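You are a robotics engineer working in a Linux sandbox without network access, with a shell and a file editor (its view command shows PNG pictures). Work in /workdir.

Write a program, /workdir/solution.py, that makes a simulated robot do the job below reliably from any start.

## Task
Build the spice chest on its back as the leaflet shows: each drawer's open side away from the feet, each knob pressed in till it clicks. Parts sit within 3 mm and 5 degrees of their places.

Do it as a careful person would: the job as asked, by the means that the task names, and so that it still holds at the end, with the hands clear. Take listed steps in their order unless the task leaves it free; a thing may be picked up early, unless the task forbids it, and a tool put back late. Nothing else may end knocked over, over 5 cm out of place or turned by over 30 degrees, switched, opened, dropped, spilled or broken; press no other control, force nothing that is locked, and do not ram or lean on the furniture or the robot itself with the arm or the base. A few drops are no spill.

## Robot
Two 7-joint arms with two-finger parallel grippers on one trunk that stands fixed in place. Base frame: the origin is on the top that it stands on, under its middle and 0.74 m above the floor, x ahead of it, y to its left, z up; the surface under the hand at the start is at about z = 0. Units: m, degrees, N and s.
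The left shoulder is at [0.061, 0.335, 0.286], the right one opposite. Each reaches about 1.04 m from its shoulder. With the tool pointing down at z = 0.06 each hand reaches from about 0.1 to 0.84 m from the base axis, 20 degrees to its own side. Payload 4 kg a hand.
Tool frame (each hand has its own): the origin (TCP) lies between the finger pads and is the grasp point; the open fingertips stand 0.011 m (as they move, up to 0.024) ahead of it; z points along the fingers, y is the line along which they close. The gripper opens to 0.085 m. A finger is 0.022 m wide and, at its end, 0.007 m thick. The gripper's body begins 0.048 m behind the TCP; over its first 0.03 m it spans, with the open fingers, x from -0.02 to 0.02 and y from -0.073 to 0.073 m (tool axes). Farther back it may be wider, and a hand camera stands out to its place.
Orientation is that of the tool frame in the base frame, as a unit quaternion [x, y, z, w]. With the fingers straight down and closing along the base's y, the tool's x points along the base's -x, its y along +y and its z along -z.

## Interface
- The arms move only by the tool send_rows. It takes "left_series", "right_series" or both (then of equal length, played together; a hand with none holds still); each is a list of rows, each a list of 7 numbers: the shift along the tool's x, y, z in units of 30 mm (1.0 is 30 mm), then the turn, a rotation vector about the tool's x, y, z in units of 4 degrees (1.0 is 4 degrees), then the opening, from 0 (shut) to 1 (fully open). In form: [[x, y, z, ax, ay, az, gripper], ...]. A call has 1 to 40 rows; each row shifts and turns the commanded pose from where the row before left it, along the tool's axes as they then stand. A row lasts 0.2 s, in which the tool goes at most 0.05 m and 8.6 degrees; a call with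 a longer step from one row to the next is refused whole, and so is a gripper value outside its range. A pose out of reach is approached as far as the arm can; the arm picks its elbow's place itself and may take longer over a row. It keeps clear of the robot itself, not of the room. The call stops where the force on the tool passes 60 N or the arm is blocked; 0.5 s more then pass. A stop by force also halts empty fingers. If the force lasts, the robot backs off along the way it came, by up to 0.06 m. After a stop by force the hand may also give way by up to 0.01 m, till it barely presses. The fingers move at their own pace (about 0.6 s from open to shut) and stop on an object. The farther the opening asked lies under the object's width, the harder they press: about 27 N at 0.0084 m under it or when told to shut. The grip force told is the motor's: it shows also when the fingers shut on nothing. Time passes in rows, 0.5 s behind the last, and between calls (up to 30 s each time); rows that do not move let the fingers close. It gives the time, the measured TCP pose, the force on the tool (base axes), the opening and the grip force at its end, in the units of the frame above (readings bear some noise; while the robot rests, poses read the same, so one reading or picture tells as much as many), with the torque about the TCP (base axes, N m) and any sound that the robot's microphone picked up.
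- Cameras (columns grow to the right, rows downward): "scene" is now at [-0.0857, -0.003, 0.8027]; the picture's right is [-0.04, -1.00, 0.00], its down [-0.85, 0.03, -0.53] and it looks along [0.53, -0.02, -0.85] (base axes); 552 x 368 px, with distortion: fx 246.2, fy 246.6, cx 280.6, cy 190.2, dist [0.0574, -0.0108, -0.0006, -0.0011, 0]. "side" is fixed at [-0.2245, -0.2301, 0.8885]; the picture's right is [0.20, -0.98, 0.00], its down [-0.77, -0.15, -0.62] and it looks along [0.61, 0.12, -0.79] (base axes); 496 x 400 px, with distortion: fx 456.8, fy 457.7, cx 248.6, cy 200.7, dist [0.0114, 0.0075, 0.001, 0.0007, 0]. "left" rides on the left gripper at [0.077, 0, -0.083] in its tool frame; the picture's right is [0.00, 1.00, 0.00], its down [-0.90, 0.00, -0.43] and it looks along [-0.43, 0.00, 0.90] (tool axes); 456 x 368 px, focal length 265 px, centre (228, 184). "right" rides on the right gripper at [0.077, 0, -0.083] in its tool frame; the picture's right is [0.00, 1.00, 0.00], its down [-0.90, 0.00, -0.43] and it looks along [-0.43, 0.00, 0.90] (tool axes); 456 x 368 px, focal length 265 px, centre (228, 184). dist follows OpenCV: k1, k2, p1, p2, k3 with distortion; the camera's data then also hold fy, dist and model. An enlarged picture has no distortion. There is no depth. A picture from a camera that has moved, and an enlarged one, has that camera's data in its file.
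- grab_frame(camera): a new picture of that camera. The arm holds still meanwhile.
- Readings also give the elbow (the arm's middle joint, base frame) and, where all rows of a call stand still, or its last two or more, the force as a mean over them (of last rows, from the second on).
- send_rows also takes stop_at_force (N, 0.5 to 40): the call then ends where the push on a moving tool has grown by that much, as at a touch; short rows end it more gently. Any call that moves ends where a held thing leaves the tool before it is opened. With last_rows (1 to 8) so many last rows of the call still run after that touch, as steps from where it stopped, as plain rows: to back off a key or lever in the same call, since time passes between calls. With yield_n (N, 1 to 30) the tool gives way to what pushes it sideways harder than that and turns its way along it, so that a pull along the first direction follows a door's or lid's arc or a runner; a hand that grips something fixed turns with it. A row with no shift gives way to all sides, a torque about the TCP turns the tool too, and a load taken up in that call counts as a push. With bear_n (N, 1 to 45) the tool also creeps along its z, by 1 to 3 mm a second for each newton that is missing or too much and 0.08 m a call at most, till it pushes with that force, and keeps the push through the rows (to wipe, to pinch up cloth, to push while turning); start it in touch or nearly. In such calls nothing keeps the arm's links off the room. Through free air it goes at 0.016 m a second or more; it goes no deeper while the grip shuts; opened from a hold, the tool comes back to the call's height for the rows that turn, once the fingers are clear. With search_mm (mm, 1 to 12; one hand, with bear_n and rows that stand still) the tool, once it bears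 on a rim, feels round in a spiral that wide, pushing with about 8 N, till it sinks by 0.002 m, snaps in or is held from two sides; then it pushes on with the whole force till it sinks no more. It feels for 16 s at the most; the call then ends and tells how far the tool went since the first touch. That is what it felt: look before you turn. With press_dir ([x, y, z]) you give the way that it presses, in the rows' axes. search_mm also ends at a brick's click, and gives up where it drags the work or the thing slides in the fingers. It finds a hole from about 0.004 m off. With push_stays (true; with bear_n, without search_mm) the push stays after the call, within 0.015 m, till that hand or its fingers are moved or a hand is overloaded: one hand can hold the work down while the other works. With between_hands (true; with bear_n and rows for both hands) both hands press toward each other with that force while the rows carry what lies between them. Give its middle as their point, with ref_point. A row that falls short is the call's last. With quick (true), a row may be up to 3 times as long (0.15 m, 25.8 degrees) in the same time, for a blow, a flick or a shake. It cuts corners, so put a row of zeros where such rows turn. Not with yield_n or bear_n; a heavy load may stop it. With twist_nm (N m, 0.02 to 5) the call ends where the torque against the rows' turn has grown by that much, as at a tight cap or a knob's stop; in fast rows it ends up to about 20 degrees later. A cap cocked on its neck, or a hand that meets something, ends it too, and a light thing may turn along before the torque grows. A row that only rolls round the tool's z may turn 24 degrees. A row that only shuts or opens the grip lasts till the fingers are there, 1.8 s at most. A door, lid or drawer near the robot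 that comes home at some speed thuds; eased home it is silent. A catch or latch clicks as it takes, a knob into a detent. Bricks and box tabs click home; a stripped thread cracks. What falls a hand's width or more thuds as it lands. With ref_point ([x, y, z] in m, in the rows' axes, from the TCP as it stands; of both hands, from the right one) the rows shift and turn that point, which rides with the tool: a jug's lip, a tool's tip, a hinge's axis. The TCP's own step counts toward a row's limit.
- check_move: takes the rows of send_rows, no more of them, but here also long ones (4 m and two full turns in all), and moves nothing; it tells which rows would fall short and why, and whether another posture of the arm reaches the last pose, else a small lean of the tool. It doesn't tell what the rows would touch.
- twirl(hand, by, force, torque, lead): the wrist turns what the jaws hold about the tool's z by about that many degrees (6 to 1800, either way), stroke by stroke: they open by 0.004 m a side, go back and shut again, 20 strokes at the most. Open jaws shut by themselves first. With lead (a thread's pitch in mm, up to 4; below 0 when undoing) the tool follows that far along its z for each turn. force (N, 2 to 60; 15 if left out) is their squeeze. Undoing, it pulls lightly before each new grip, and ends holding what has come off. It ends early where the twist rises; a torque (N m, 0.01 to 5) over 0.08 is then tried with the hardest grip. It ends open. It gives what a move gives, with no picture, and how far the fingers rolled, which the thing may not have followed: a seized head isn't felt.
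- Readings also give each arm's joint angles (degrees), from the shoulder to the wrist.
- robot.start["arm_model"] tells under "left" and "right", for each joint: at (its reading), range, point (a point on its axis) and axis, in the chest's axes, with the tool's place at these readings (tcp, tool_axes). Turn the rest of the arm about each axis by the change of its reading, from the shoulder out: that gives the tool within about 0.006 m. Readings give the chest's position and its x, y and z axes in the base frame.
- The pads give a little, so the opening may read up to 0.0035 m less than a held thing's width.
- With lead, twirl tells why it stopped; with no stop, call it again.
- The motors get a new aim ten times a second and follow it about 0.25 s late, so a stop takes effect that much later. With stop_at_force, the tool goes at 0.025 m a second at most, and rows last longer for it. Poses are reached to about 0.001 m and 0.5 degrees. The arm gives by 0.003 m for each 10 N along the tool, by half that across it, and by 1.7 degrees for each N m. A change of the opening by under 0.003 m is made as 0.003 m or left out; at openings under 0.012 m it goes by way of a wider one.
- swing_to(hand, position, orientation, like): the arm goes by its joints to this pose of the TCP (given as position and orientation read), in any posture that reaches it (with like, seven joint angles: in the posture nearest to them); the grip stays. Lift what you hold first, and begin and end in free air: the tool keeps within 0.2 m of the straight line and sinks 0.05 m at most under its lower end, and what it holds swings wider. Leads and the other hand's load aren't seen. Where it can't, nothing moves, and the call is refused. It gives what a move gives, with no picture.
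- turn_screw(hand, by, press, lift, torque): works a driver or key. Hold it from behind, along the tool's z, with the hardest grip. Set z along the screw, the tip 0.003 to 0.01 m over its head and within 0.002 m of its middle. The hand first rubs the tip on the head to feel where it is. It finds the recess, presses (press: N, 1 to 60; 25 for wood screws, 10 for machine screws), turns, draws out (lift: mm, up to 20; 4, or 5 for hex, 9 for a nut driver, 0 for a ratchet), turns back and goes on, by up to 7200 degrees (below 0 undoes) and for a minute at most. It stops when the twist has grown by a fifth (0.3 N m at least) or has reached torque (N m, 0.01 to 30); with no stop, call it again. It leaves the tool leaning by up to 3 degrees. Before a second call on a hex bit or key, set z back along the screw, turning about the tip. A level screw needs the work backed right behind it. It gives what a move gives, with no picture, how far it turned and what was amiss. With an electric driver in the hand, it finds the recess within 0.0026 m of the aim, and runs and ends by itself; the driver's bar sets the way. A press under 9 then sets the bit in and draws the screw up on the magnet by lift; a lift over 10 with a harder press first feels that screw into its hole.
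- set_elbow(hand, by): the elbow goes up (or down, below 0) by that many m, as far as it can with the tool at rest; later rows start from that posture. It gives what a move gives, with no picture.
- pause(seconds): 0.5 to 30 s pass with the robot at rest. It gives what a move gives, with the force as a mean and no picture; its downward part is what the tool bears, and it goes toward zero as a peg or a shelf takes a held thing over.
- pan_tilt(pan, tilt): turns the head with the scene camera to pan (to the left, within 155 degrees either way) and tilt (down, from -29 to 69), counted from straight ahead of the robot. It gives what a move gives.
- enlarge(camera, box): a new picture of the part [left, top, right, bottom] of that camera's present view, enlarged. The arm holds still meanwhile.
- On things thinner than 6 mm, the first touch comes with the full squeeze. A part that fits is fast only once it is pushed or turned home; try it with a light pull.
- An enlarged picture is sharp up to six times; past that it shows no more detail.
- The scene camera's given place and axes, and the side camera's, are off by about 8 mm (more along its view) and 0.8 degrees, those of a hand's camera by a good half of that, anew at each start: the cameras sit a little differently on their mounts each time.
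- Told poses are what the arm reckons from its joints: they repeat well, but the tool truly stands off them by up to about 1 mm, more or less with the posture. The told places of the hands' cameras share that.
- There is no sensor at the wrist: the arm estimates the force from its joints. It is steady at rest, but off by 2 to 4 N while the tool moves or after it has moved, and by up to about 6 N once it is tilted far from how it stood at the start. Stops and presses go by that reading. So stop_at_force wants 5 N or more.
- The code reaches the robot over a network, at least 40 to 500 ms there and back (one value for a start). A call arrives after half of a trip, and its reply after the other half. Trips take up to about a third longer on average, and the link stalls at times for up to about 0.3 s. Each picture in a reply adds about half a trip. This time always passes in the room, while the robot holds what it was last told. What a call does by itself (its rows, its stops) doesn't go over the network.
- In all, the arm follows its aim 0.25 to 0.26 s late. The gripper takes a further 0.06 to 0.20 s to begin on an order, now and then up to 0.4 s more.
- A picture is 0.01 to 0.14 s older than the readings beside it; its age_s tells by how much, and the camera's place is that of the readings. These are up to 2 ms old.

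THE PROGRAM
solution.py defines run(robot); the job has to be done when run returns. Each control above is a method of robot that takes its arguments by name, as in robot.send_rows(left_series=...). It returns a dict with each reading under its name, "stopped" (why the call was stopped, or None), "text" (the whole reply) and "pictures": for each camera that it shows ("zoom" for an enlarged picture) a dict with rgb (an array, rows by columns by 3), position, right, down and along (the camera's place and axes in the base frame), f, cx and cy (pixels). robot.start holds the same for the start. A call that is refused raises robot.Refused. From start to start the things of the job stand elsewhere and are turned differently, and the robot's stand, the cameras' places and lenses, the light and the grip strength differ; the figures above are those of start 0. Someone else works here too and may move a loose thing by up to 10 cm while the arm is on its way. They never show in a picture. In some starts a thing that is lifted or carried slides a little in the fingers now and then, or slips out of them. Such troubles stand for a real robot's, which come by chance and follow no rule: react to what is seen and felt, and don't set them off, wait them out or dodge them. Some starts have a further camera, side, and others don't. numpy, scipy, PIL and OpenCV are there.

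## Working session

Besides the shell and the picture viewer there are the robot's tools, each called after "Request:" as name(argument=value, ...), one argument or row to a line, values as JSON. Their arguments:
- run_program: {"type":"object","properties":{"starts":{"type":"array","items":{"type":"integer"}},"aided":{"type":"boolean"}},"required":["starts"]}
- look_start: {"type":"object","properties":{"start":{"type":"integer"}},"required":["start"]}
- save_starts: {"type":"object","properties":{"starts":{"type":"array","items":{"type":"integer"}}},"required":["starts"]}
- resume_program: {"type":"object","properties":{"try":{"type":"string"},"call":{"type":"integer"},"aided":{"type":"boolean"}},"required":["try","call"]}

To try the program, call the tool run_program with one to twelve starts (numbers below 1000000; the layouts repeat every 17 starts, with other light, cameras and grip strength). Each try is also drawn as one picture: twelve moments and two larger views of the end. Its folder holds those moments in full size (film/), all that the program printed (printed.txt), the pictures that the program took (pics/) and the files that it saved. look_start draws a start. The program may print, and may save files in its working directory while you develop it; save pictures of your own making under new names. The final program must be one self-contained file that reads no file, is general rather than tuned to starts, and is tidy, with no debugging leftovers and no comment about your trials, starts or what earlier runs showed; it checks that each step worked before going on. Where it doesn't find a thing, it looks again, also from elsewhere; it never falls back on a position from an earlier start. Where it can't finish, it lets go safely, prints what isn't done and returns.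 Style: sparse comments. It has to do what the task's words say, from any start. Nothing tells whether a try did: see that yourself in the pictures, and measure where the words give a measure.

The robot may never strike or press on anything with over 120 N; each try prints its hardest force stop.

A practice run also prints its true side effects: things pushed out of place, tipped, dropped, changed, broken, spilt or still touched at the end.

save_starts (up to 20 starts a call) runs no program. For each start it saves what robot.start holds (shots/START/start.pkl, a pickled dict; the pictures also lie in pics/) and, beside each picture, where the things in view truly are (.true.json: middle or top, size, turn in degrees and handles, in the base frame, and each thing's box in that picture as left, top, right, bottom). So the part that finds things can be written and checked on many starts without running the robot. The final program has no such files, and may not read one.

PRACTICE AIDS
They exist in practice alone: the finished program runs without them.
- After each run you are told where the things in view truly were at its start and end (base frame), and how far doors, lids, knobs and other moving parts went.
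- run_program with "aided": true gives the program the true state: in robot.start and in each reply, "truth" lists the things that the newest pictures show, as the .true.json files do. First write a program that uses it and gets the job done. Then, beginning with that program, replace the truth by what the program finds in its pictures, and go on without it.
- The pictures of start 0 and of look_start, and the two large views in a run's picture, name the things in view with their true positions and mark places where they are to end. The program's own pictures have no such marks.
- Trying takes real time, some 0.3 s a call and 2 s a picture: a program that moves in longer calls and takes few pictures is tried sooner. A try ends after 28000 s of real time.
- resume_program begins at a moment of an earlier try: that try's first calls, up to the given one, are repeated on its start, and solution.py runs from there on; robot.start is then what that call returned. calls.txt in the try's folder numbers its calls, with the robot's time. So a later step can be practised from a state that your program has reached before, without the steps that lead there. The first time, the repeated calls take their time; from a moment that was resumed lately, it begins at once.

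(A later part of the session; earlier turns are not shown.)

View /tmp/m.png

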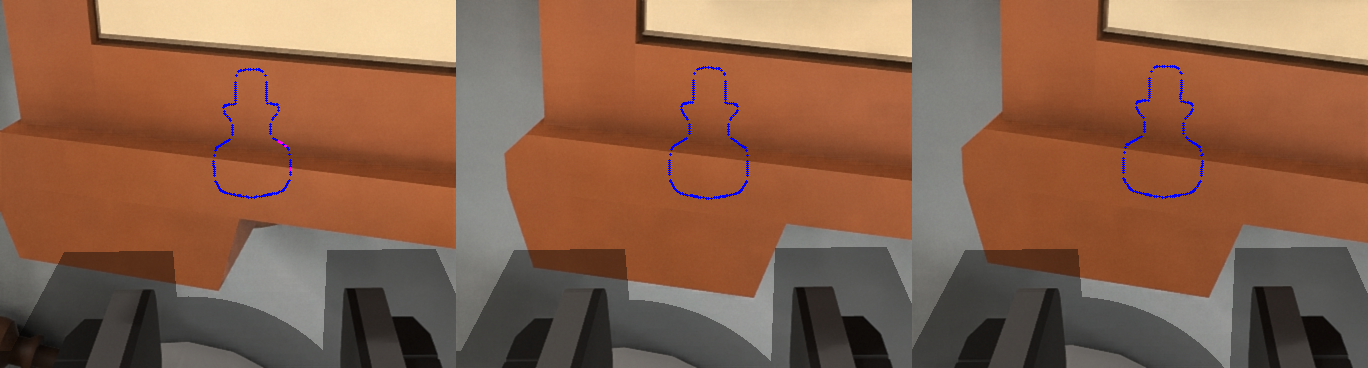

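```bash
cd /workdir; wc -l src/*.py tail_dev.py; cat build.sh; cat src/a_geom.py src/b_shapes.py
```

```text
   130 src/a_geom.py
   211 src/b_shapes.py
   152 src/c_arm.py
   262 src/d_vision.py
   246 src/e_rig.py
   158 src/f_find.py
   176 src/f_search.py
   285 src/g_survey.py
   237 src/h_grip.py
   377 src/i_build.py
    83 tail_dev.py
  2317 total
#!/bin/bash
cd /workdir; cat src/[a-i]_*.py > core.py; cat core.py "$@" > solution.py
"""Builds the spice chest: shelves, dividers, drawers and knobs, in the leaflet's order."""
import collections
import contextlib
import functools
import itertools

import cv2
import numpy as np
from scipy.spatial.transform import Rotation

norm = np.linalg.norm


class Trouble(Exception):
    """A step did not work out."""


class NoWay(Trouble):
    """An arm did not get where it should."""


# ---------------------------------------------------------------- poses

def rigid(R=np.eye(3), t=(0, 0, 0)):
    T = np.eye(4)
    T[:3, :3], T[:3, 3] = R, t
    return T


def shift(x=0.0, y=0.0, z=0.0):
    return rigid(t=(x, y, z))


def twist(v):
    return rigid(cv2.Rodrigues(np.array(v[3:], float))[0], v[:3])


def rigids(rotations, places):
    T = np.tile(np.eye(4), (len(places), 1, 1))
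    T[:, :3, :3], T[:, :3, 3] = rotations.as_matrix(), places
    return T


def untwist(T):
    return np.r_[T[:3, 3], Rotation.from_matrix(T[:3, :3]).as_rotvec()]


def spin(axis, degrees):
    return twist(np.eye(6)[3 + 'xyz'.index(axis)] * np.radians(degrees))


def flat(x, y, yaw=0.0, z=0.0):
    return shift(x, y, z) @ spin('z', yaw)


def inv(T):
    return rigid(T[:3, :3].T, -T[:3, :3].T @ T[:3, 3])


def apply(T, X):
    return np.asarray(X, float) @ T[:3, :3].T + T[:3, 3]


def apply_each(poses, X):
    return X @ poses[:, :3, :3].swapaxes(1, 2) + poses[:, None, :3, 3]


def unit(v):
    return v / np.maximum(norm(v, axis=-1, keepdims=True), 1e-12)


def heading(v):
    return float(np.degrees(np.arctan2(v[1], v[0])))


def gap(A, B):
    v = untwist(inv(A) @ B)
    return norm(v[:3]), np.degrees(norm(v[3:]))


def blend(A, B, share):
    return A @ twist(untwist(inv(A) @ B) * share)


def line(A, B, step=0.015, turn=5.0):
    distance, angle = gap(A, B)
    n = int(np.ceil(max(distance / step, angle / turn, 1)))
    return [blend(A, B, (i + 1) / n) for i in range(n)]


def raised(T, height):
    return shift(z=height) @ T


def facing(yaw, pitch=0.0, roll=0.0):
    """Fingers down; a positive pitch swings them forward and the hand camera low."""
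    return spin('z', yaw) @ spin('x', roll) @ spin('y', 180 - pitch)


class Box:
    def __init__(self, T, half):
        self.T, self.half = T, np.array(half, float)

    @staticmethod
    def between(low, high):
        low, high = np.array(low, float), np.array(high, float)
        return Box(shift(*(low + high) / 2), abs(high - low) / 2)

    def moved(self, T):
        return Box(T @ self.T, self.half)

    def corners(self, grow=0.0):
        return apply(self.T, np.array(list(itertools.product((-1, 1), repeat=3))) * (self.half + grow))

    def distance(self, X):
        d = abs(apply(inv(self.T), X)) - self.half
        return norm(np.maximum(d, 0), axis=-1) + np.minimum(d.max(-1), 0)

    def cross(self, eye, X, grow=0.0):
        """The share of the way from the eye to each point at which it enters the box, and through which face."""
        eye = apply(inv(self.T), eye)
        d = apply(inv(self.T), X) - eye
        d[abs(d) < 1e-9] = 1e-9
        a, b = (-self.half - grow - eye) / d, (self.half + grow - eye) / d
        enter, leave = np.minimum(a, b), np.maximum(a, b).min(-1)
        return np.where((enter.max(-1) < leave) & (leave > 0), enter.max(-1), np.inf), enter.argmax(-1)

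    def hides(self, eye, X, grow=-0.0003):
        return self.cross(eye, X, grow)[0] < 1


# ---------------------------------------------------------------- the kit
# A part's frame: origin under its middle, x along it, y toward its open or grooved side.

DEPTH = 0.080
FLOOR = 0.006
RIM = FLOOR + DEPTH
HOLE_RADIUS = 0.0041
LEAN = spin('y', -60)


def chain(*points):
    return list(zip(points[:-1], points[1:]))


def mirrored(segments):
    return segments + [tuple((-x, y, z) for x, y, z in ends) for ends in segments]


def rectangle(a, b, z):
    return chain((-a, -b, z), (a, -b, z), (a, b, z), (-a, b, z), (-a, -b, z))


def posts(a, b, low, high):
    return [((x, y, low), (x, y, high)) for x in (-a, a) for y in (-b, b)]


class Shape:
    """Solid boxes for collisions and sight lines, and sampled edges for fitting to pictures."""

    def __init__(self, name, colour, boxes, segments, step=0.003, holes=()):
        self.name, self.colour, self.boxes, self.holes = name, colour, boxes, holes
        corners = np.concatenate([box.corners() for box in boxes])
        self.bounds = Box.between(corners.min(0), corners.max(0))
        self.half = self.bounds.half
        points, tangents = [], []
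        for a, b in np.array(segments, float):
            n = max(4, int(norm(b - a) / step))
            points.append(a + np.linspace(0.1, 0.9, n)[:, None] * (b - a))
            tangents.append(np.tile(unit(b - a), (n, 1)))
        angle = np.linspace(0, 2 * np.pi, 20 if segments else 60, endpoint=False)
        ring = np.stack([np.cos(angle), np.sin(angle), 0 * angle], 1)
        for x in holes:
            points.append(ring * HOLE_RADIUS + (x, 0, DEPTH))
            tangents.append(np.cross((0, 0, 1), ring))
        self.points, self.tangents = np.concatenate(points), np.concatenate(tangents)

    def edges(self, eye):
        seen = ~np.any([box.hides(eye, self.points, -0.0012) for box in self.boxes], axis=0)
        return self.points[seen], self.tangents[seen]

    def skin(self, step=0.025):
        axes = [np.linspace(-h, h, int(2 * h / step) + 2) for h in self.half]
        grid = np.array(list(itertools.product(*axes)))
        return apply(self.bounds.T, grid[(abs(grid) > self.half - 1e-9).any(1)])


class Turned(Shape):
    """The knob: origin in the middle of the head, z from the peg to the head."""
    PROFILE = np.array([(-25, 0), (-25, 2.7), (-23.45, 3.9), (-16, 3.9), (-16, 6.95), (-14.5, 6.95), (-12, 4.95),
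                        (-8, 4.95), (-5, 9.4), (-3, 9.95), (3, 9.95), (5.5, 8.45), (7, 3.85), (7, 0)]) / 1000

    def __init__(self, widest=0.01):
        self.name, self.colour, self.holes, self.widest = 'knob', 'brown', (), widest
        self.boxes = [Box.between((-0.009, -0.009, -0.006), (0.009, 0.009, 0.007)),
                      Box.between((-0.005, -0.005, -0.025), (0.005, 0.005, -0.006))]
        self.bounds = Box.between((-0.01, -0.01, -0.025), (0.01, 0.01, 0.007))
        self.half = self.bounds.half

    def inside(self, X):
        height, radius = self.PROFILE.T
        return np.hypot(X[..., 0], X[..., 1]) < np.interp(X[..., 2], height + 1e-7 * np.arange(len(height)), radius)

    def edges(self, eye):
        points, tangents = [], []
        for (z0, r0), (z1, r1) in chain(*self.PROFILE):
            if r1 > 0:
                angle = np.linspace(0, 2 * np.pi, int(r1 * 9000), endpoint=False)
                ring = np.stack([np.cos(angle), np.sin(angle), 0 * angle], 1)
                points.append(ring * r1 + (0, 0, z1))
                tangents.append(np.cross((0, 0, 1), ring))
            cosine = (r0 + (r0 - r1) / max(z1 - z0, 1e-9) * (z0 - eye[2])) / max(np.hypot(*eye[:2]), 1e-6)
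            if z1 > z0 and abs(cosine) < 1:
                for angle in np.arctan2(eye[1], eye[0]) + np.arccos(cosine) * np.array([-1, 1]):
                    a, b = (np.array([r * np.cos(angle), r * np.sin(angle), z]) for z, r in ((z0, r0), (z1, r1)))
                    n = max(2, int(norm(b - a) / 0.0007))
                    points.append(a + np.linspace(0.2, 0.8, n)[:, None] * (b - a))
                    tangents.append(np.tile(unit(b - a), (n, 1)))
        points, tangents = np.concatenate(points), np.concatenate(tangents)
        rays = unit(points - eye)
        across = unit(np.cross(rays, tangents))
        along = rays[:, None] * np.linspace(-0.025, 0.025, 81)[:, None]
        free = [~self.inside((points + side * 0.0001 * across)[:, None] + along).any(1) for side in (-1, 1)]
        outline = (free[0] != free[1]) & (abs(points[:, 1]) < self.widest)
        return points[outline], tangents[outline]


class Board(Shape):
    """A board's rim is bevelled, so the line that shows depends on where it is seen from."""
    BEVEL = (0.001, 0.0023)

    def __init__(self, name, length, grooves=0):
        a, b = length / 2, 0.004
        super().__init__(name, 'red', [Box.between((-a, -b, 0), (a, b, DEPTH))], posts(a, b, 0.002, DEPTH - 0.002))
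        self.grooves = grooves

    def edges(self, eye):
        points, tangents = ([each] for each in super().edges(eye))
        inset, drop = self.BEVEL
        for out, along in ((0, 1), (1, 0)):
            places = np.linspace(-1, 1, 60 if self.grooves and out else 12) * (self.half[along] - 0.002)
            places = places[abs(places) > 0.006 * bool(self.grooves and out)]
            for side, end in itertools.product((-1, 1), repeat=2):
                beside, beyond = side * eye[out] - self.half[out], end * (eye[2] - DEPTH / 2) - DEPTH / 2
                if beyond > 0 or beside > -0.05 * beyond:
                    outer = (beside < 0) == (beside * drop + beyond * inset > 0)
                    X = np.full((len(places), 3), DEPTH / 2 + end * (DEPTH / 2 - drop * outer))
                    X[:, out], X[:, along] = side * (self.half[out] - inset * (not outer)), places
                    points.append(X)
                    tangents.append(np.tile(np.eye(3)[along], (len(X), 1)))
        return np.concatenate(points), np.concatenate(tangents)


def drawer(name, length, height, holes):
    a, b, top = length / 2, height / 2, DEPTH - 0.001
    return Shape(name, 'pale', [Box.between((-a, -b, 0), (a, b, DEPTH))],
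                 rectangle(a, b, top) + rectangle(a, b, DEPTH - 0.012) + posts(a, b, 0.008, top), holes=holes)


def slab(name, a, b, height):
    return Shape(name, 'green', [Box.between((-a, -b, 0), (a, b, height))], rectangle(a, b, height - 0.0005))


def carcass():
    a, outer, low, high, crown, plinth = 0.0828, 0.0949, -0.0693, 0.0784, 0.094, 0.0895
    walls = [((a, -0.0814, 0), (outer, 0.09, RIM)), ((-outer, -0.0814, 0), (-a, 0.09, RIM)),
             ((-outer, -0.0814, 0), (outer, low, RIM)), ((-outer, high, 0), (outer, 0.09, RIM)),
             ((-outer, -0.0814, 0), (outer, 0.09, FLOOR)), ((-0.102, 0.092, 0), (0.102, 0.1014, crown)),
             ((-0.099, -0.0894, 0), (0.099, -0.0814, plinth)), ((0.063, -0.1014, 0), (0.097, -0.0894, plinth)),
             ((-0.097, -0.1014, 0), (-0.063, -0.0894, plinth))]
    segments = chain((0, low, RIM), (a, low, RIM), (a, -0.019, RIM))
    segments += chain((a, 0.044, RIM), (a, high, RIM), (0.005, high, RIM))
    segments += chain((0, -0.0894, plinth), (0.058, -0.0894, plinth), (0.065, -0.1014, plinth),
                      (0.096, -0.1014, plinth), (0.0991, -0.0894, plinth))
    segments += [((a, -0.008, RIM), (a, 0.033, RIM)), ((0, -0.0894, 0), (0.058, -0.0894, 0))]
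    segments += [((outer, -0.08, z), (outer, 0.088, z)) for z in (0, RIM)]
    segments += [((0, 0.1014, z), (0.104, 0.1014, z)) for z in (0, crown)]
    return Shape('carcass', 'red', [Box.between(*wall) for wall in walls], mirrored(segments), step=0.004)


def easel():
    """The leaflet on its stand: origin in the middle of its lower edge, leaning back toward +x."""
    length, a = 0.302, 0.212
    sheet = Box.between((0, -a, -0.004), (length, a, 0)).moved(LEAN)
    outline = chain(*apply(LEAN, [(0, -a, 0), (0, a, 0), (length, a, 0), (length, -a, 0), (0, -a, 0)]))
    return Shape('leaflet', None, [sheet, Box.between((0, -a, 0), (0.16, a, 0.004))], outline, step=0.012)


CARCASS, EASEL, KNOB, PINCHED_KNOB = carcass(), easel(), Turned(), Turned(widest=0.009)
EASEL_BERTH = Box.between((0.1, -0.232, -0.03), (0.322, 0.232, 0.014)).moved(LEAN)
HOLE = Shape('hole', None, [Box.between((-0.006, -0.006, DEPTH - 0.004), (0.006, 0.006, DEPTH))], [], holes=(0,))
RACK, BLOCK = slab('rack', 0.0915, 0.057, 0.02), slab('knob block', 0.07, 0.033, 0.02)
SINGLE_SHELF, DOUBLE_SHELF = Board('single groove shelf', 0.173, 1), Board('double groove shelf', 0.173, 2)
WIDE_DIVIDER, NARROW_DIVIDER = Board('wide divider', 0.048), Board('narrow divider', 0.040)
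LONG_DRAWER = drawer('long drawer', 0.1646, 0.051, (-0.0433, 0.0433))
DEEP_DRAWER = drawer('deep drawer', 0.078, 0.043, (0,))
SHALLOW_DRAWER = drawer('shallow drawer', 0.078, 0.035, (0,))
BOARDS = (SINGLE_SHELF, DOUBLE_SHELF, WIDE_DIVIDER, NARROW_DIVIDER)
DRAWERS = (LONG_DRAWER, DEEP_DRAWER, SHALLOW_DRAWER)

# The leaflet's steps: each part and its place in the carcass, whose feet lie toward -y.
STEPS = [(SINGLE_SHELF, flat(0, -0.0134, 0, FLOOR)), (DOUBLE_SHELF, flat(0, 0.0385, 0, FLOOR)),
         (WIDE_DIVIDER, flat(0, 0.0126, 90, FLOOR)), (NARROW_DIVIDER, flat(0, 0.0607, 90, FLOOR)),
         (LONG_DRAWER, flat(0, -0.0434, 0, FLOOR)),
         (DEEP_DRAWER, flat(-0.0434, 0.0126, 0, FLOOR)), (DEEP_DRAWER, flat(0.0434, 0.0126, 0, FLOOR)),
         (SHALLOW_DRAWER, flat(-0.0434, 0.0605, 0, FLOOR)), (SHALLOW_DRAWER, flat(0.0434, 0.0605, 0, FLOOR))]


KIT = collections.Counter([shape for shape, _ in STEPS] + [KNOB] * 6)


def lying(x, y, yaw, level=0.0):
    """A knob on its side, its peg pointing along yaw."""
    return flat(x, y, yaw, level + 0.0104) @ spin('y', -78)


def about_middle(T):
    return shift(z=DEPTH / 2) @ T @ shift(z=-DEPTH / 2)


class Thing:
    def __init__(self, shape, T):
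        self.shape, self.T = shape, T
        self.seat = None
        self.known = shape not in DRAWERS + (SINGLE_SHELF,)
        self.relaid = False
        self.failures = []

    @property
    def middle(self):
        return (self.T @ self.shape.bounds.T)[:3, 3]

    @property
    def fallen(self):
        """Whether it is otherwise than upright or, for a knob, on its side on the top."""
        if self.shape is KNOB:
            return abs(self.T[2, 3] - 0.0104) > 0.002 or abs(self.T[2, 2] - 0.21) > 0.15
        return self.T[2, 2] < 0.998 or self.T[2, 3] > 0.01

    def boxes(self):
        return [box.moved(self.T) for box in self.shape.boxes]
```

```bash
cd /workdir; cat src/c_arm.py src/e_rig.py
```

```text
# ---------------------------------------------------------------- the arms

FULL_OPENING = 0.085
CAMERA = rigid(np.array([[0, 1, 0], [-0.9018, 0, -0.4322], [-0.4322, 0, 0.9018]]).T, (0.077, 0, -0.083))
MAST = np.array([(-0.012 - 0.09 * z, 0, z, 0.057) for z in np.arange(0.03, 0.9, 0.05)])
BODY_SPHERES = [(0, -0.015, -0.07, 0.024), (0, 0.015, -0.07, 0.024), (0, 0, -0.115, 0.043), (0, 0, -0.16, 0.042),
                (0, 0, -0.2, 0.042), (0, 0, -0.25, 0.046), (0, 0, -0.305, 0.052), (-0.042, 0, -0.1, 0.024),
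                (0.082, 0, -0.098, 0.022), (0.055, 0, -0.112, 0.012), (0.06, -0.028, -0.152, 0.026),
                (0.06, 0.028, -0.152, 0.026)]


def fingertip(opening):
    """How far the fingertips stand ahead of the TCP."""
    return np.sqrt(0.0571 ** 2 - (opening / 2 - 0.0055) ** 2) - 0.0328


def hand_spheres(opening):
    """Rows of x, y, z, radius and the wanted room, in the tool frame."""
    tip, y = fingertip(opening), opening / 2
    finger = [(x, y + 0.0035, tip - back, 0.0035, 0.002) for x in (-0.008, 0.008) for back in (0.003, 0.013, 0.025)]
    finger += [(0, y + 0.0035, tip - 0.003, 0.0035, 0.002), (0, y + 0.0065, tip - 0.014, 0.007, 0.002),
               (0, y + 0.0065, tip - 0.028, 0.008, 0.002), (0, y + 0.008, tip - 0.049, 0.016, 0.003),
               (0, y + 0.02, tip - 0.057, 0.014, 0.003), (0, y / 2 + 0.036, -0.056, 0.016, 0.004),
               (0, 0.056, -0.076, 0.017, 0.004)]
    finger = np.array(finger)
    return np.vstack([finger, finger * (1, -1, 1, 1, 1), np.c_[BODY_SPHERES, np.full(len(BODY_SPHERES), 0.008)]])


def finger_boxes(opening):
    tip, y = fingertip(opening), opening / 2
    parts = [((-0.0115, y, tip - 0.038), (0.0115, y + 0.014, tip + 0.001)),
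             ((-0.02, y - 0.002, -0.055), (0.02, y + 0.032, tip - 0.037)),
             ((-0.02, min(y, 0.02), -0.062), (0.02, 0.075, tip - 0.055)), ((-0.02, 0, -0.08), (0.022, 0.04, -0.046))]
    return [Box.between(np.multiply(a, (1, s, 1)), np.multiply(b, (1, s, 1))) for a, b in parts for s in (-1, 1)]


class Arm:
    """One arm's kinematics, for many postures at a time, and its present state."""

    def __init__(self, name, start):
        self.name, self.side = name, 1 if name == 'left' else -1
        model = start['arm_model'][name]
        chest = rigid(np.array(start['chest axes']).T, start['chest position'])
        self.zero = np.radians(model['at'])
        self.limits = np.radians(np.array(model['range']) + (6, -6))
        self.limits[3], self.limits[6] = np.radians((14, 142)), np.radians((-163, 163))
        self.pivots = apply(chest, model['point'])
        self.axes = unit(np.array(model['axis']) @ chest[:3, :3].T)
        self.rest = chest @ rigid(Rotation.from_matrix(np.array(model['tool_axes']).T).as_matrix(), model['tcp'])
        self.twists = np.zeros((7, 4, 4))
        for X, axis, pivot in zip(self.twists, self.axes, self.pivots):
            X[:3, :3], X[:3, 3] = np.cross(np.eye(3), axis), np.cross(pivot, axis)
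        self.base = self.pivots[0] * (1, 1, 0)
        self.column = np.array([(*self.base[:2], z, 0.051) for z in np.arange(0.02, 0.33, 0.03)])
        self.read(start)
        self.aim, self.grip = self.T, FULL_OPENING
        self.held, self.hold = None, None
        self.caution = 1.0
        self.parking = self.solve([shift(0.12, 0.67 * self.side, 0.37) @ facing(-100 * self.side)])[0][0]

    def read(self, reply):
        self.T = rigid(Rotation.from_quat(reply[self.name + '_orientation']).as_matrix(), reply[self.name + '_position'])
        self.q = np.radians(reply[self.name + '_joint angles'])
        self.opening = reply[self.name + '_opening']
        self.force = np.array(reply[self.name + '_force'])

    def forward(self, Q):
        G = np.tile(np.eye(4), (len(Q), 1, 1))
        pivots, axes = [], []
        for X, axis, pivot, angle in zip(self.twists, self.axes, self.pivots, (Q - self.zero).T[:, :, None, None]):
            pivots.append(G[:, :3, :3] @ pivot + G[:, :3, 3])
            axes.append(G[:, :3, :3] @ axis)
            G = G @ (np.eye(4) + np.sin(angle) * X + (1 - np.cos(angle)) * (X @ X))
        return G @ self.rest, np.stack(pivots, 1), np.stack(axes, 1)

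    def solve(self, targets, swivel=0.0, seed=None):
        """Elbow-up postures for the targets with joint 3 at swivel (or near seed), and which are usable."""
        targets = np.array(targets)
        wrist = targets[:, :3, 3] - 0.31 * targets[:, :3, 2] - self.base
        Q = np.tile([0, 0.4, 0, 1.6, 0, 1.2, 0] if seed is None else seed, (len(targets), 1))
        if seed is None:
            Q[:, 2] = swivel
            Q[:, 0] = np.arctan2(wrist[:, 1], wrist[:, 0]) * self.axes[0, 2] + 0.6 * Q[:, 2]
            T, _, axes = self.forward(Q)
            x, want = T[:, :3, 0], targets[:, :3, 0]
            Q[:, 6] = np.arctan2((np.cross(x, want) * axes[:, 6]).sum(1), (x * want).sum(1))
        for _ in range(22):
            T, pivots, axes = self.forward(Q)
            turn = Rotation.from_matrix(targets[:, :3, :3] @ T[:, :3, :3].transpose(0, 2, 1)).as_rotvec()
            error = np.c_[targets[:, :3, 3] - T[:, :3, 3], 0.3 * turn]
            if abs(error).max() < 1e-4:
                break
            J = np.concatenate([np.cross(axes, T[:, None, :3, 3] - pivots), 0.3 * axes], 2)
            J[:, 2] *= seed is not None
            step = (J @ np.linalg.solve(J.transpose(0, 2, 1) @ J + 1e-4 * np.eye(6), error[..., None]))[..., 0]
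            Q += step / np.maximum(abs(step).max(1, keepdims=True) / 0.4, 1)
        reached = abs(error).max(1) < 5e-4
        if seed is not None:
            return Q, reached
        Q = (Q + np.pi) % (2 * np.pi) - np.pi
        return Q, reached & ((Q > self.limits[:, 0]) & (Q < self.limits[:, 1])).all(1) & (Q[:, 5] > np.radians(14))

    def links(self, pivots):
        """Spheres along the upper arm and the forearm."""
        share = np.linspace(0.15, 1, 7)[:, None]
        spans = [pivots[:, a, None] * (1 - share) + pivots[:, b, None] * share for a, b in ((1, 3), (3, 5))]
        return np.concatenate(spans, 1), np.r_[np.full(7, 0.058), np.linspace(0.052, 0.044, 7)]

    def spheres(self, q, with_hand=True):
        T, pivots, _ = self.forward(q[None])
        centres, radii = self.links(pivots)
        parts = [self.column, np.c_[centres[0], radii + 0.008]]
        if with_hand:
            hand = hand_spheres(self.opening)
            parts.append(np.c_[apply(T[0], hand[:, :3]), hand[:, 3] + (0.002 if self.held else 0.008)])
        return np.vstack(parts)

    def load(self):
        """Points on what the hand holds, in the tool frame."""
        return np.zeros((0, 3)) if self.held is None else apply(self.hold, self.held.shape.skin())

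    def lowest(self, Q):
        """How low the hand and its load get in these postures."""
        spheres = np.vstack([hand_spheres(self.opening)[:, :4], np.pad(self.load(), ((0, 0), (0, 1)))])
        rows = self.forward(Q)[0][:, 2]
        return (rows[:, :3] @ spheres[:, :3].T + rows[:, 3:] - spheres[:, 3]).min()

    def room(self, Q, opening, boxes, others, load=None, margin=0.0):
        """For each posture, the least distance to anything beyond the room wanted; below 0 is too close."""
        T, pivots, _ = self.forward(Q)
        hand = hand_spheres(opening)
        fingers = len(hand) - len(BODY_SPHERES)
        if load is not None:
            hand = np.vstack([hand, np.c_[load, np.tile((0, 0.012), (len(load), 1))]])
        links, radii = self.links(pivots)
        on_hand = np.einsum('nij,mj->nmi', T[:, :3, :3], hand[:, :3]) + T[:, None, :3, 3]
        X = np.concatenate([on_hand, links], 1)
        size = np.r_[hand[:, 3] + hand[:, 4] * self.caution, radii + 0.02]
        least = (X[..., 2] - size)[:, fingers:].min(1)
        low, high = X.min((0, 1)) - 0.12, X.max((0, 1)) + 0.12
        for box in boxes:
            corners = box.corners()
            if (corners.min(0) < high).all() and (corners.max(0) > low).all():
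                least = np.minimum(least, (box.distance(X) - size - margin * (np.arange(len(size)) < len(hand))).min(1))
        for spheres, count in ((np.vstack([others, MAST]), len(size)), (self.column, len(hand))):
            squares = (X[:, :count] ** 2).sum(2)[..., None] + (spheres[:, :3] ** 2).sum(1)
            d = np.sqrt(np.maximum(squares - 2 * X[:, :count] @ spheres[:, :3].T, 0))
            least = np.minimum(least, (d - spheres[:, 3] - size[:count, None]).min((1, 2)))
        d = norm(on_hand[:, :, None] - links[:, None, :5], axis=3) - radii[:5] - size[:len(hand), None]
        return np.minimum(least, d.min((1, 2)))



# ---------------------------------------------------------------- moving and looking

SWIVELS = np.radians((0, 35, -35))
SIGHT = np.array([-np.sin(np.radians(17.6)), 0, np.cos(np.radians(17.6))])
TALLEST = 0.094
ANYTHING = Box.between((-0.5, -0.9, 0), (1.2, 0.9, TALLEST))


def viewpoints(target, distances, leans, yaws=range(0, 360, 30)):
    """Tool poses whose camera sees the target along yaw, the sight line leaning from plumb by lean."""
    return [shift(*target) @ facing(yaw, lean - 17.6) @ shift(*-(CAMERA[:3, 3] + SIGHT * distance))
            for distance in distances for lean in leans for yaw in yaws]


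def effort(q0, q1):
    return norm((q1 - q0) * (1, 1, 1, 1, 1, 1, 0.5))


def strain(q):
    """How awkward a posture is: a swivelled elbow, a straight or much turned wrist, a stretched arm."""
    return abs(q[2]) + max(abs(q[4]) - 0.8, 0) + 4 * max(0.55 - q[5], 0) + 2 * max(0.5 - q[3], 0) + max(abs(q[0]) - 2, 0)


class Rig:
    """The robot among the things that it knows of."""

    def __init__(self, robot):
        self.robot = robot
        self.arms = [Arm(name, robot.start) for name in ('left', 'right')]
        self.cameras = {name: Camera(name, robot.start['pictures'][name]) for name in ('left', 'right', 'scene')}
        self.things, self.lost, self.doubted = [], [], []
        self.unknown = [Box.between((0.1, -0.8, 0), (1.2, 0.9, 0.28))]
        self.busy = self.arms[0]
        self.heard = ''

    def call(self, control, **arguments):
        reply = getattr(self.robot, control)(**arguments)
        self.heard += str(reply.get('heard', ''))
        for arm in self.arms:
            arm.read(reply)
        for arm in self.arms:
            if arm.held:
                arm.held.T = arm.T @ arm.hold
                told = arm.name + '_series' in arguments and 'left the tool' in (reply['stopped'] or '')
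                if told or arm.opening < 0.004:
                    thing, arm.held, arm.aim = arm.held, None, arm.T
                    self.forget(thing)
                    raise Trouble(f'a {thing.shape.name} slipped out of the {arm.name} hand')
        return reply

    def forget(self, thing):
        self.things.remove(thing)
        self.lost.append(thing)

    def other(self, arm):
        return self.arms[arm is self.arms[0]]

    def boxes(self, *left_out):
        left_out += tuple(arm.held for arm in self.arms)
        return [box for thing in self.things if thing not in left_out for box in thing.boxes()]

    def follow(self, arm, poses, rest=0, **options):
        """Sends the tool through the poses, and returns the reply."""
        poses = list(poses)
        poses += (poses[-1:] or [arm.aim]) * rest
        while poses:
            rows, poses = [], line(arm.aim, poses[0], 0.045, 8.3) + poses[1:]
            for T in poses[:40]:
                step = untwist(inv(arm.aim) @ T)
                rows.append(np.r_[step[:3] / 0.03, np.degrees(step[3:]) / 4, arm.grip / FULL_OPENING].tolist())
                arm.aim = T
            reply = self.call('send_rows', **{arm.name + '_series': rows}, **options)
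            distance, angle = gap(arm.aim, arm.T)
            astray = reply['stopped'] or distance > 0.0015 or angle > 0.8
            arm.aim = arm.T if astray else blend(arm.aim, arm.T, 0.35)
            poses = [] if reply['stopped'] else poses[40:]
        return reply

    def move(self, arm, T):
        """A straight move through free air."""
        for _ in range(3):
            reply = self.follow(arm, line(arm.aim, T, 0.02), rest=1)
            distance, angle = gap(arm.T, T)
            if reply['stopped']:
                raise Trouble(f'the {arm.name} arm was stopped: {reply["stopped"]}')
            if distance < 0.002 and angle < 1:
                return
        if distance > 0.003 or angle > 1.5:
            raise Trouble(f'the {arm.name} arm fell short')

    def centre(self, arm, T, point):
        """Moves to T, and on by the arm's least steps till this point of the tool is as near its place as can be."""
        self.move(arm, T)
        for _ in range(5):
            turn = np.degrees(Rotation.from_matrix(T[:3, :3] @ arm.T[:3, :3].T).as_rotvec())
            miss = (apply(T, point) - apply(arm.T, point)) * (1, 1, 0)
            turn, miss = np.sign(turn) * (abs(turn) > 0.38) * 0.5, np.sign(miss) * (abs(miss) > 0.00062) * 0.001
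            if not turn.any() and not miss.any():
                break
            turned = twist(np.r_[0, 0, 0, np.radians(turn)])[:3, :3] @ arm.aim[:3, :3]
            self.follow(arm, [rigid(turned, arm.aim[:3, 3] + miss * (not turn.any()))], rest=1)
        self.log('near', _, (apply(T, point) - apply(arm.T, point)) * 1000, untwist(inv(T) @ arm.T)[3:] * 57)

    def sink(self, arm, z, force, step=0.004):
        """Lowers the tool to the height z, or till it touches."""
        return self.feel(arm, raised(arm.aim, z - arm.aim[2, 3]), force, step)

    def feel(self, arm, T, force=8.0, step=0.004):
        """A slow straight move that ends at a touch; returns the reply."""
        return self.follow(arm, line(arm.aim, T, step), stop_at_force=force)

    def open(self, arm, opening):
        arm.grip = float(np.clip(opening, 0, FULL_OPENING))
        return self.follow(arm, [], rest=2)

    def room(self, arm, Q, opening, left_out=(), load=None, parked=True, margin=0.0):
        """The other arm counts as parked, if so asked, unless it holds something."""
        other = self.other(arm)
        boxes = self.boxes(*left_out) + self.unknown + (other.held.boxes() if other.held else [])
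        boxes += [EASEL_BERTH.moved(thing.T) for thing in self.things if thing.shape is EASEL]
        spheres = other.spheres(other.parking if parked and not other.held else other.q)
        return arm.room(Q, opening, boxes, spheres, load, margin)

    def postures(self, arm, options, opening, left_out=(), load=None):
        """For each option, a list of poses: joint angles that pass through them with room, or None."""
        options = np.array(options)
        found = [None] * len(options)
        for swivel in SWIVELS:
            wanted = np.array([i for i, Q in enumerate(found) if Q is None])
            if len(wanted):
                Q, usable = arm.solve(options[wanted].reshape(-1, 4, 4), swivel)
                Q = Q.reshape(len(wanted), -1, 7)
                usable = usable.reshape(len(wanted), -1).all(1) & (abs(np.diff(Q, axis=1)) < 0.9).all((1, 2))
                if usable.any():
                    room = self.room(arm, Q[usable].reshape(-1, 7), opening, left_out, load)
                    usable[usable] = room.reshape(usable.sum(), -1).min(1) > 0
                for i, path in zip(wanted[usable], Q[usable]):
                    found[i] = path
        return found

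    def exits(self, arm, q, room):
        """Straight, free ways up from the posture q, each as its postures and their heights; the plumb one first."""
        T = arm.forward(q[None])[0][0]
        least, exits = min(room(q[None])[0], 0) - 0.001, []
        for way in [(0, 0, 1), -T[:3, 2]] + [apply(spin('z', yaw), (0.4, 0, 1)) for yaw in range(0, 360, 60)]:
            shifts = np.arange(0, 0.5, 0.0125)[:, None] * unit(np.array(way, float))
            Q, free = arm.solve([shift(*each) @ T for each in shifts], seed=q)
            count = max(np.argmin(np.r_[free & (room(Q) > least), False]), 1)
            exits.append((Q[:count], T[2, 3] + shifts[:count, 2]))
            if exits[-1][1][-1] > 0.45:
                break
        return exits

    def route(self, arm, q, opening):
        """The lowest way to the posture q: up, across by the joints, and down; as postures."""
        room = lambda Q, margin=0.0: self.room(arm, Q, opening, load=arm.load(), parked=False, margin=margin)
        ends = [self.exits(arm, each, room) for each in (arm.q, q)]
        least = min(room(np.array([arm.q, q])).min(), 0) - 0.001
        lower, upper = sorted(exits[0][1][0] for exits in ends)
        heights = np.r_[lower, np.arange(lower + 0.03, upper, 0.04), np.arange(upper, max(upper, 0.45) + 0.06, 0.025)]
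        tries = list(itertools.product((0.025, 0.008), np.outer((0, 0.25, 0.5), (0, -1, 0, 0.3, 0, 0.7, 0)), heights))
        bows = np.random.default_rng(0).normal(size=(60, 7)) * (0.6, 0.3, 0, 0.4, 0.2, 0.3, 0.4)
        for margin, bow, height in tries + list(itertools.product([0.015], bows, (0.2, 0.3, 0.42))):
            best = [max(exits, key=lambda each: min(each[1][-1], height)) for exits in ends]
            up, down = (Q[:np.searchsorted(levels, height - 1e-6) + 1] for Q, levels in best)
            share = np.linspace(0, 1, int((abs(down[-1] - up[-1]) + 2 * abs(bow)).max() / 0.03) + 2)[:, None]
            across = up[-1] * (1 - share) + down[-1] * share + np.sin(np.pi * share) * bow
            bent = across[:, [3, 5]] > np.minimum(across[[0, -1]].min(0)[[3, 5]], 0.25) - 0.01
            if bent.all() and arm.lowest(across) > TALLEST + 0.012 and room(across, margin).min() > least:
                return np.vstack([up[1:], across]), down[::-1]
        return None, None

    def sweep(self, arm, Q):
        poses = list(arm.forward(Q)[0])
        rows, last = [], arm.aim
        for T, following in zip(poses, poses[1:] + [None]):
            if following is None or max(np.divide(gap(last, following), (0.03, 7))) > 1:
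                rows += line(last, T, 0.04, 8)
                last = T
        reply = self.follow(arm, rows, rest=1)
        if reply['stopped']:
            raise Trouble(f'the {arm.name} arm was stopped: {reply["stopped"]}')
        return gap(arm.T, last)[0]

    def travel(self, arm, q, opening=None, alone=False):
        """Goes round all known things to the posture q; the other arm makes way first, unless it holds something."""
        if not alone and not self.other(arm).held:
            self.park(self.other(arm))
            self.busy = arm
        if opening is not None:
            arm.grip = opening
        for _ in range(3):
            across, down = self.route(arm, q, arm.opening if opening is None else opening)
            if across is None and arm.T[2, 3] < 0.2:
                self.move(arm, raised(arm.T, 0.06))
            elif across is not None and self.sweep(arm, across) < 0.01:
                if abs(arm.q - down[0]).max() > np.radians(18):
                    self.straighten(arm, down[0])
                if len(down) == 1 or self.sweep(arm, down) < 0.005:
                    return
        raise NoWay(f'the {arm.name} arm finds no way')

    def straighten(self, arm, q):
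        """Brings the elbow and the wrist back to the planned posture."""
        T = arm.forward(q[None])[0][0]
        room = self.room(arm, np.linspace(arm.q, q, 9), arm.opening, load=arm.load(), parked=False)
        if room.min() > min(room[0], room[-1], 0) - 0.004:
            with contextlib.suppress(self.robot.Refused):
                self.call('swing_to', hand=arm.name, position=T[:3, 3].tolist(), like=np.degrees(q).tolist(),
                          orientation=Rotation.from_matrix(T[:3, :3]).as_quat().tolist())
                arm.aim = arm.T

    def park(self, arm):
        if gap(arm.T, arm.forward(arm.parking[None])[0][0])[0] > 0.02:
            self.travel(arm, arm.parking, alone=True)

    def look(self, name, around=None, zoom=5.0):
        """A picture from a camera, enlarged round the given points if there are any."""
        arm = next((arm for arm in self.arms if arm.name == name), None)
        spheres = np.vstack([MAST[:12] * (1, 1, 1, 0.48)] + [each.spheres(each.q, each is not arm) for each in self.arms])
        camera = self.cameras[name]
        if around is None and arm:
            picture = self.robot.grab_frame(camera=name)['pictures'][name]
        else:
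            camera.told = arm.T @ CAMERA if arm else camera.told
            picture = self.robot.enlarge(camera=name, box=camera.frame(around, zoom))['pictures']['zoom']
        return View(picture, camera, spheres, arm and arm.opening)

    def vantages(self, poses, arms, opening):
        """The ways to bring a hand to one of the poses: the pose's index, the arm and its posture."""
        return [(i, arm, Q[0]) for arm in (arms or self.arms) if len(poses) and not arm.held
                for i, Q in enumerate(self.postures(arm, [[T] for T in poses], opening)) if Q is not None]

    def toil(self, arm, q):
        return effort(arm.q, q) + 2 * strain(q) + (arm is not self.busy)

    def visit(self, poses, arms=None, opening=FULL_OPENING, penalties=None):
        """Brings a hand to the handiest of the poses; returns its arm, or None if all are out of reach."""
        penalties = np.zeros(len(poses)) if penalties is None else penalties
        choices = sorted(self.vantages(poses, arms, opening), key=lambda way: self.toil(*way[1:]) + penalties[way[0]])
        for _, arm, q in choices[:3]:
            with contextlib.suppress(NoWay):
                self.travel(arm, q, opening)
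                return arm
```

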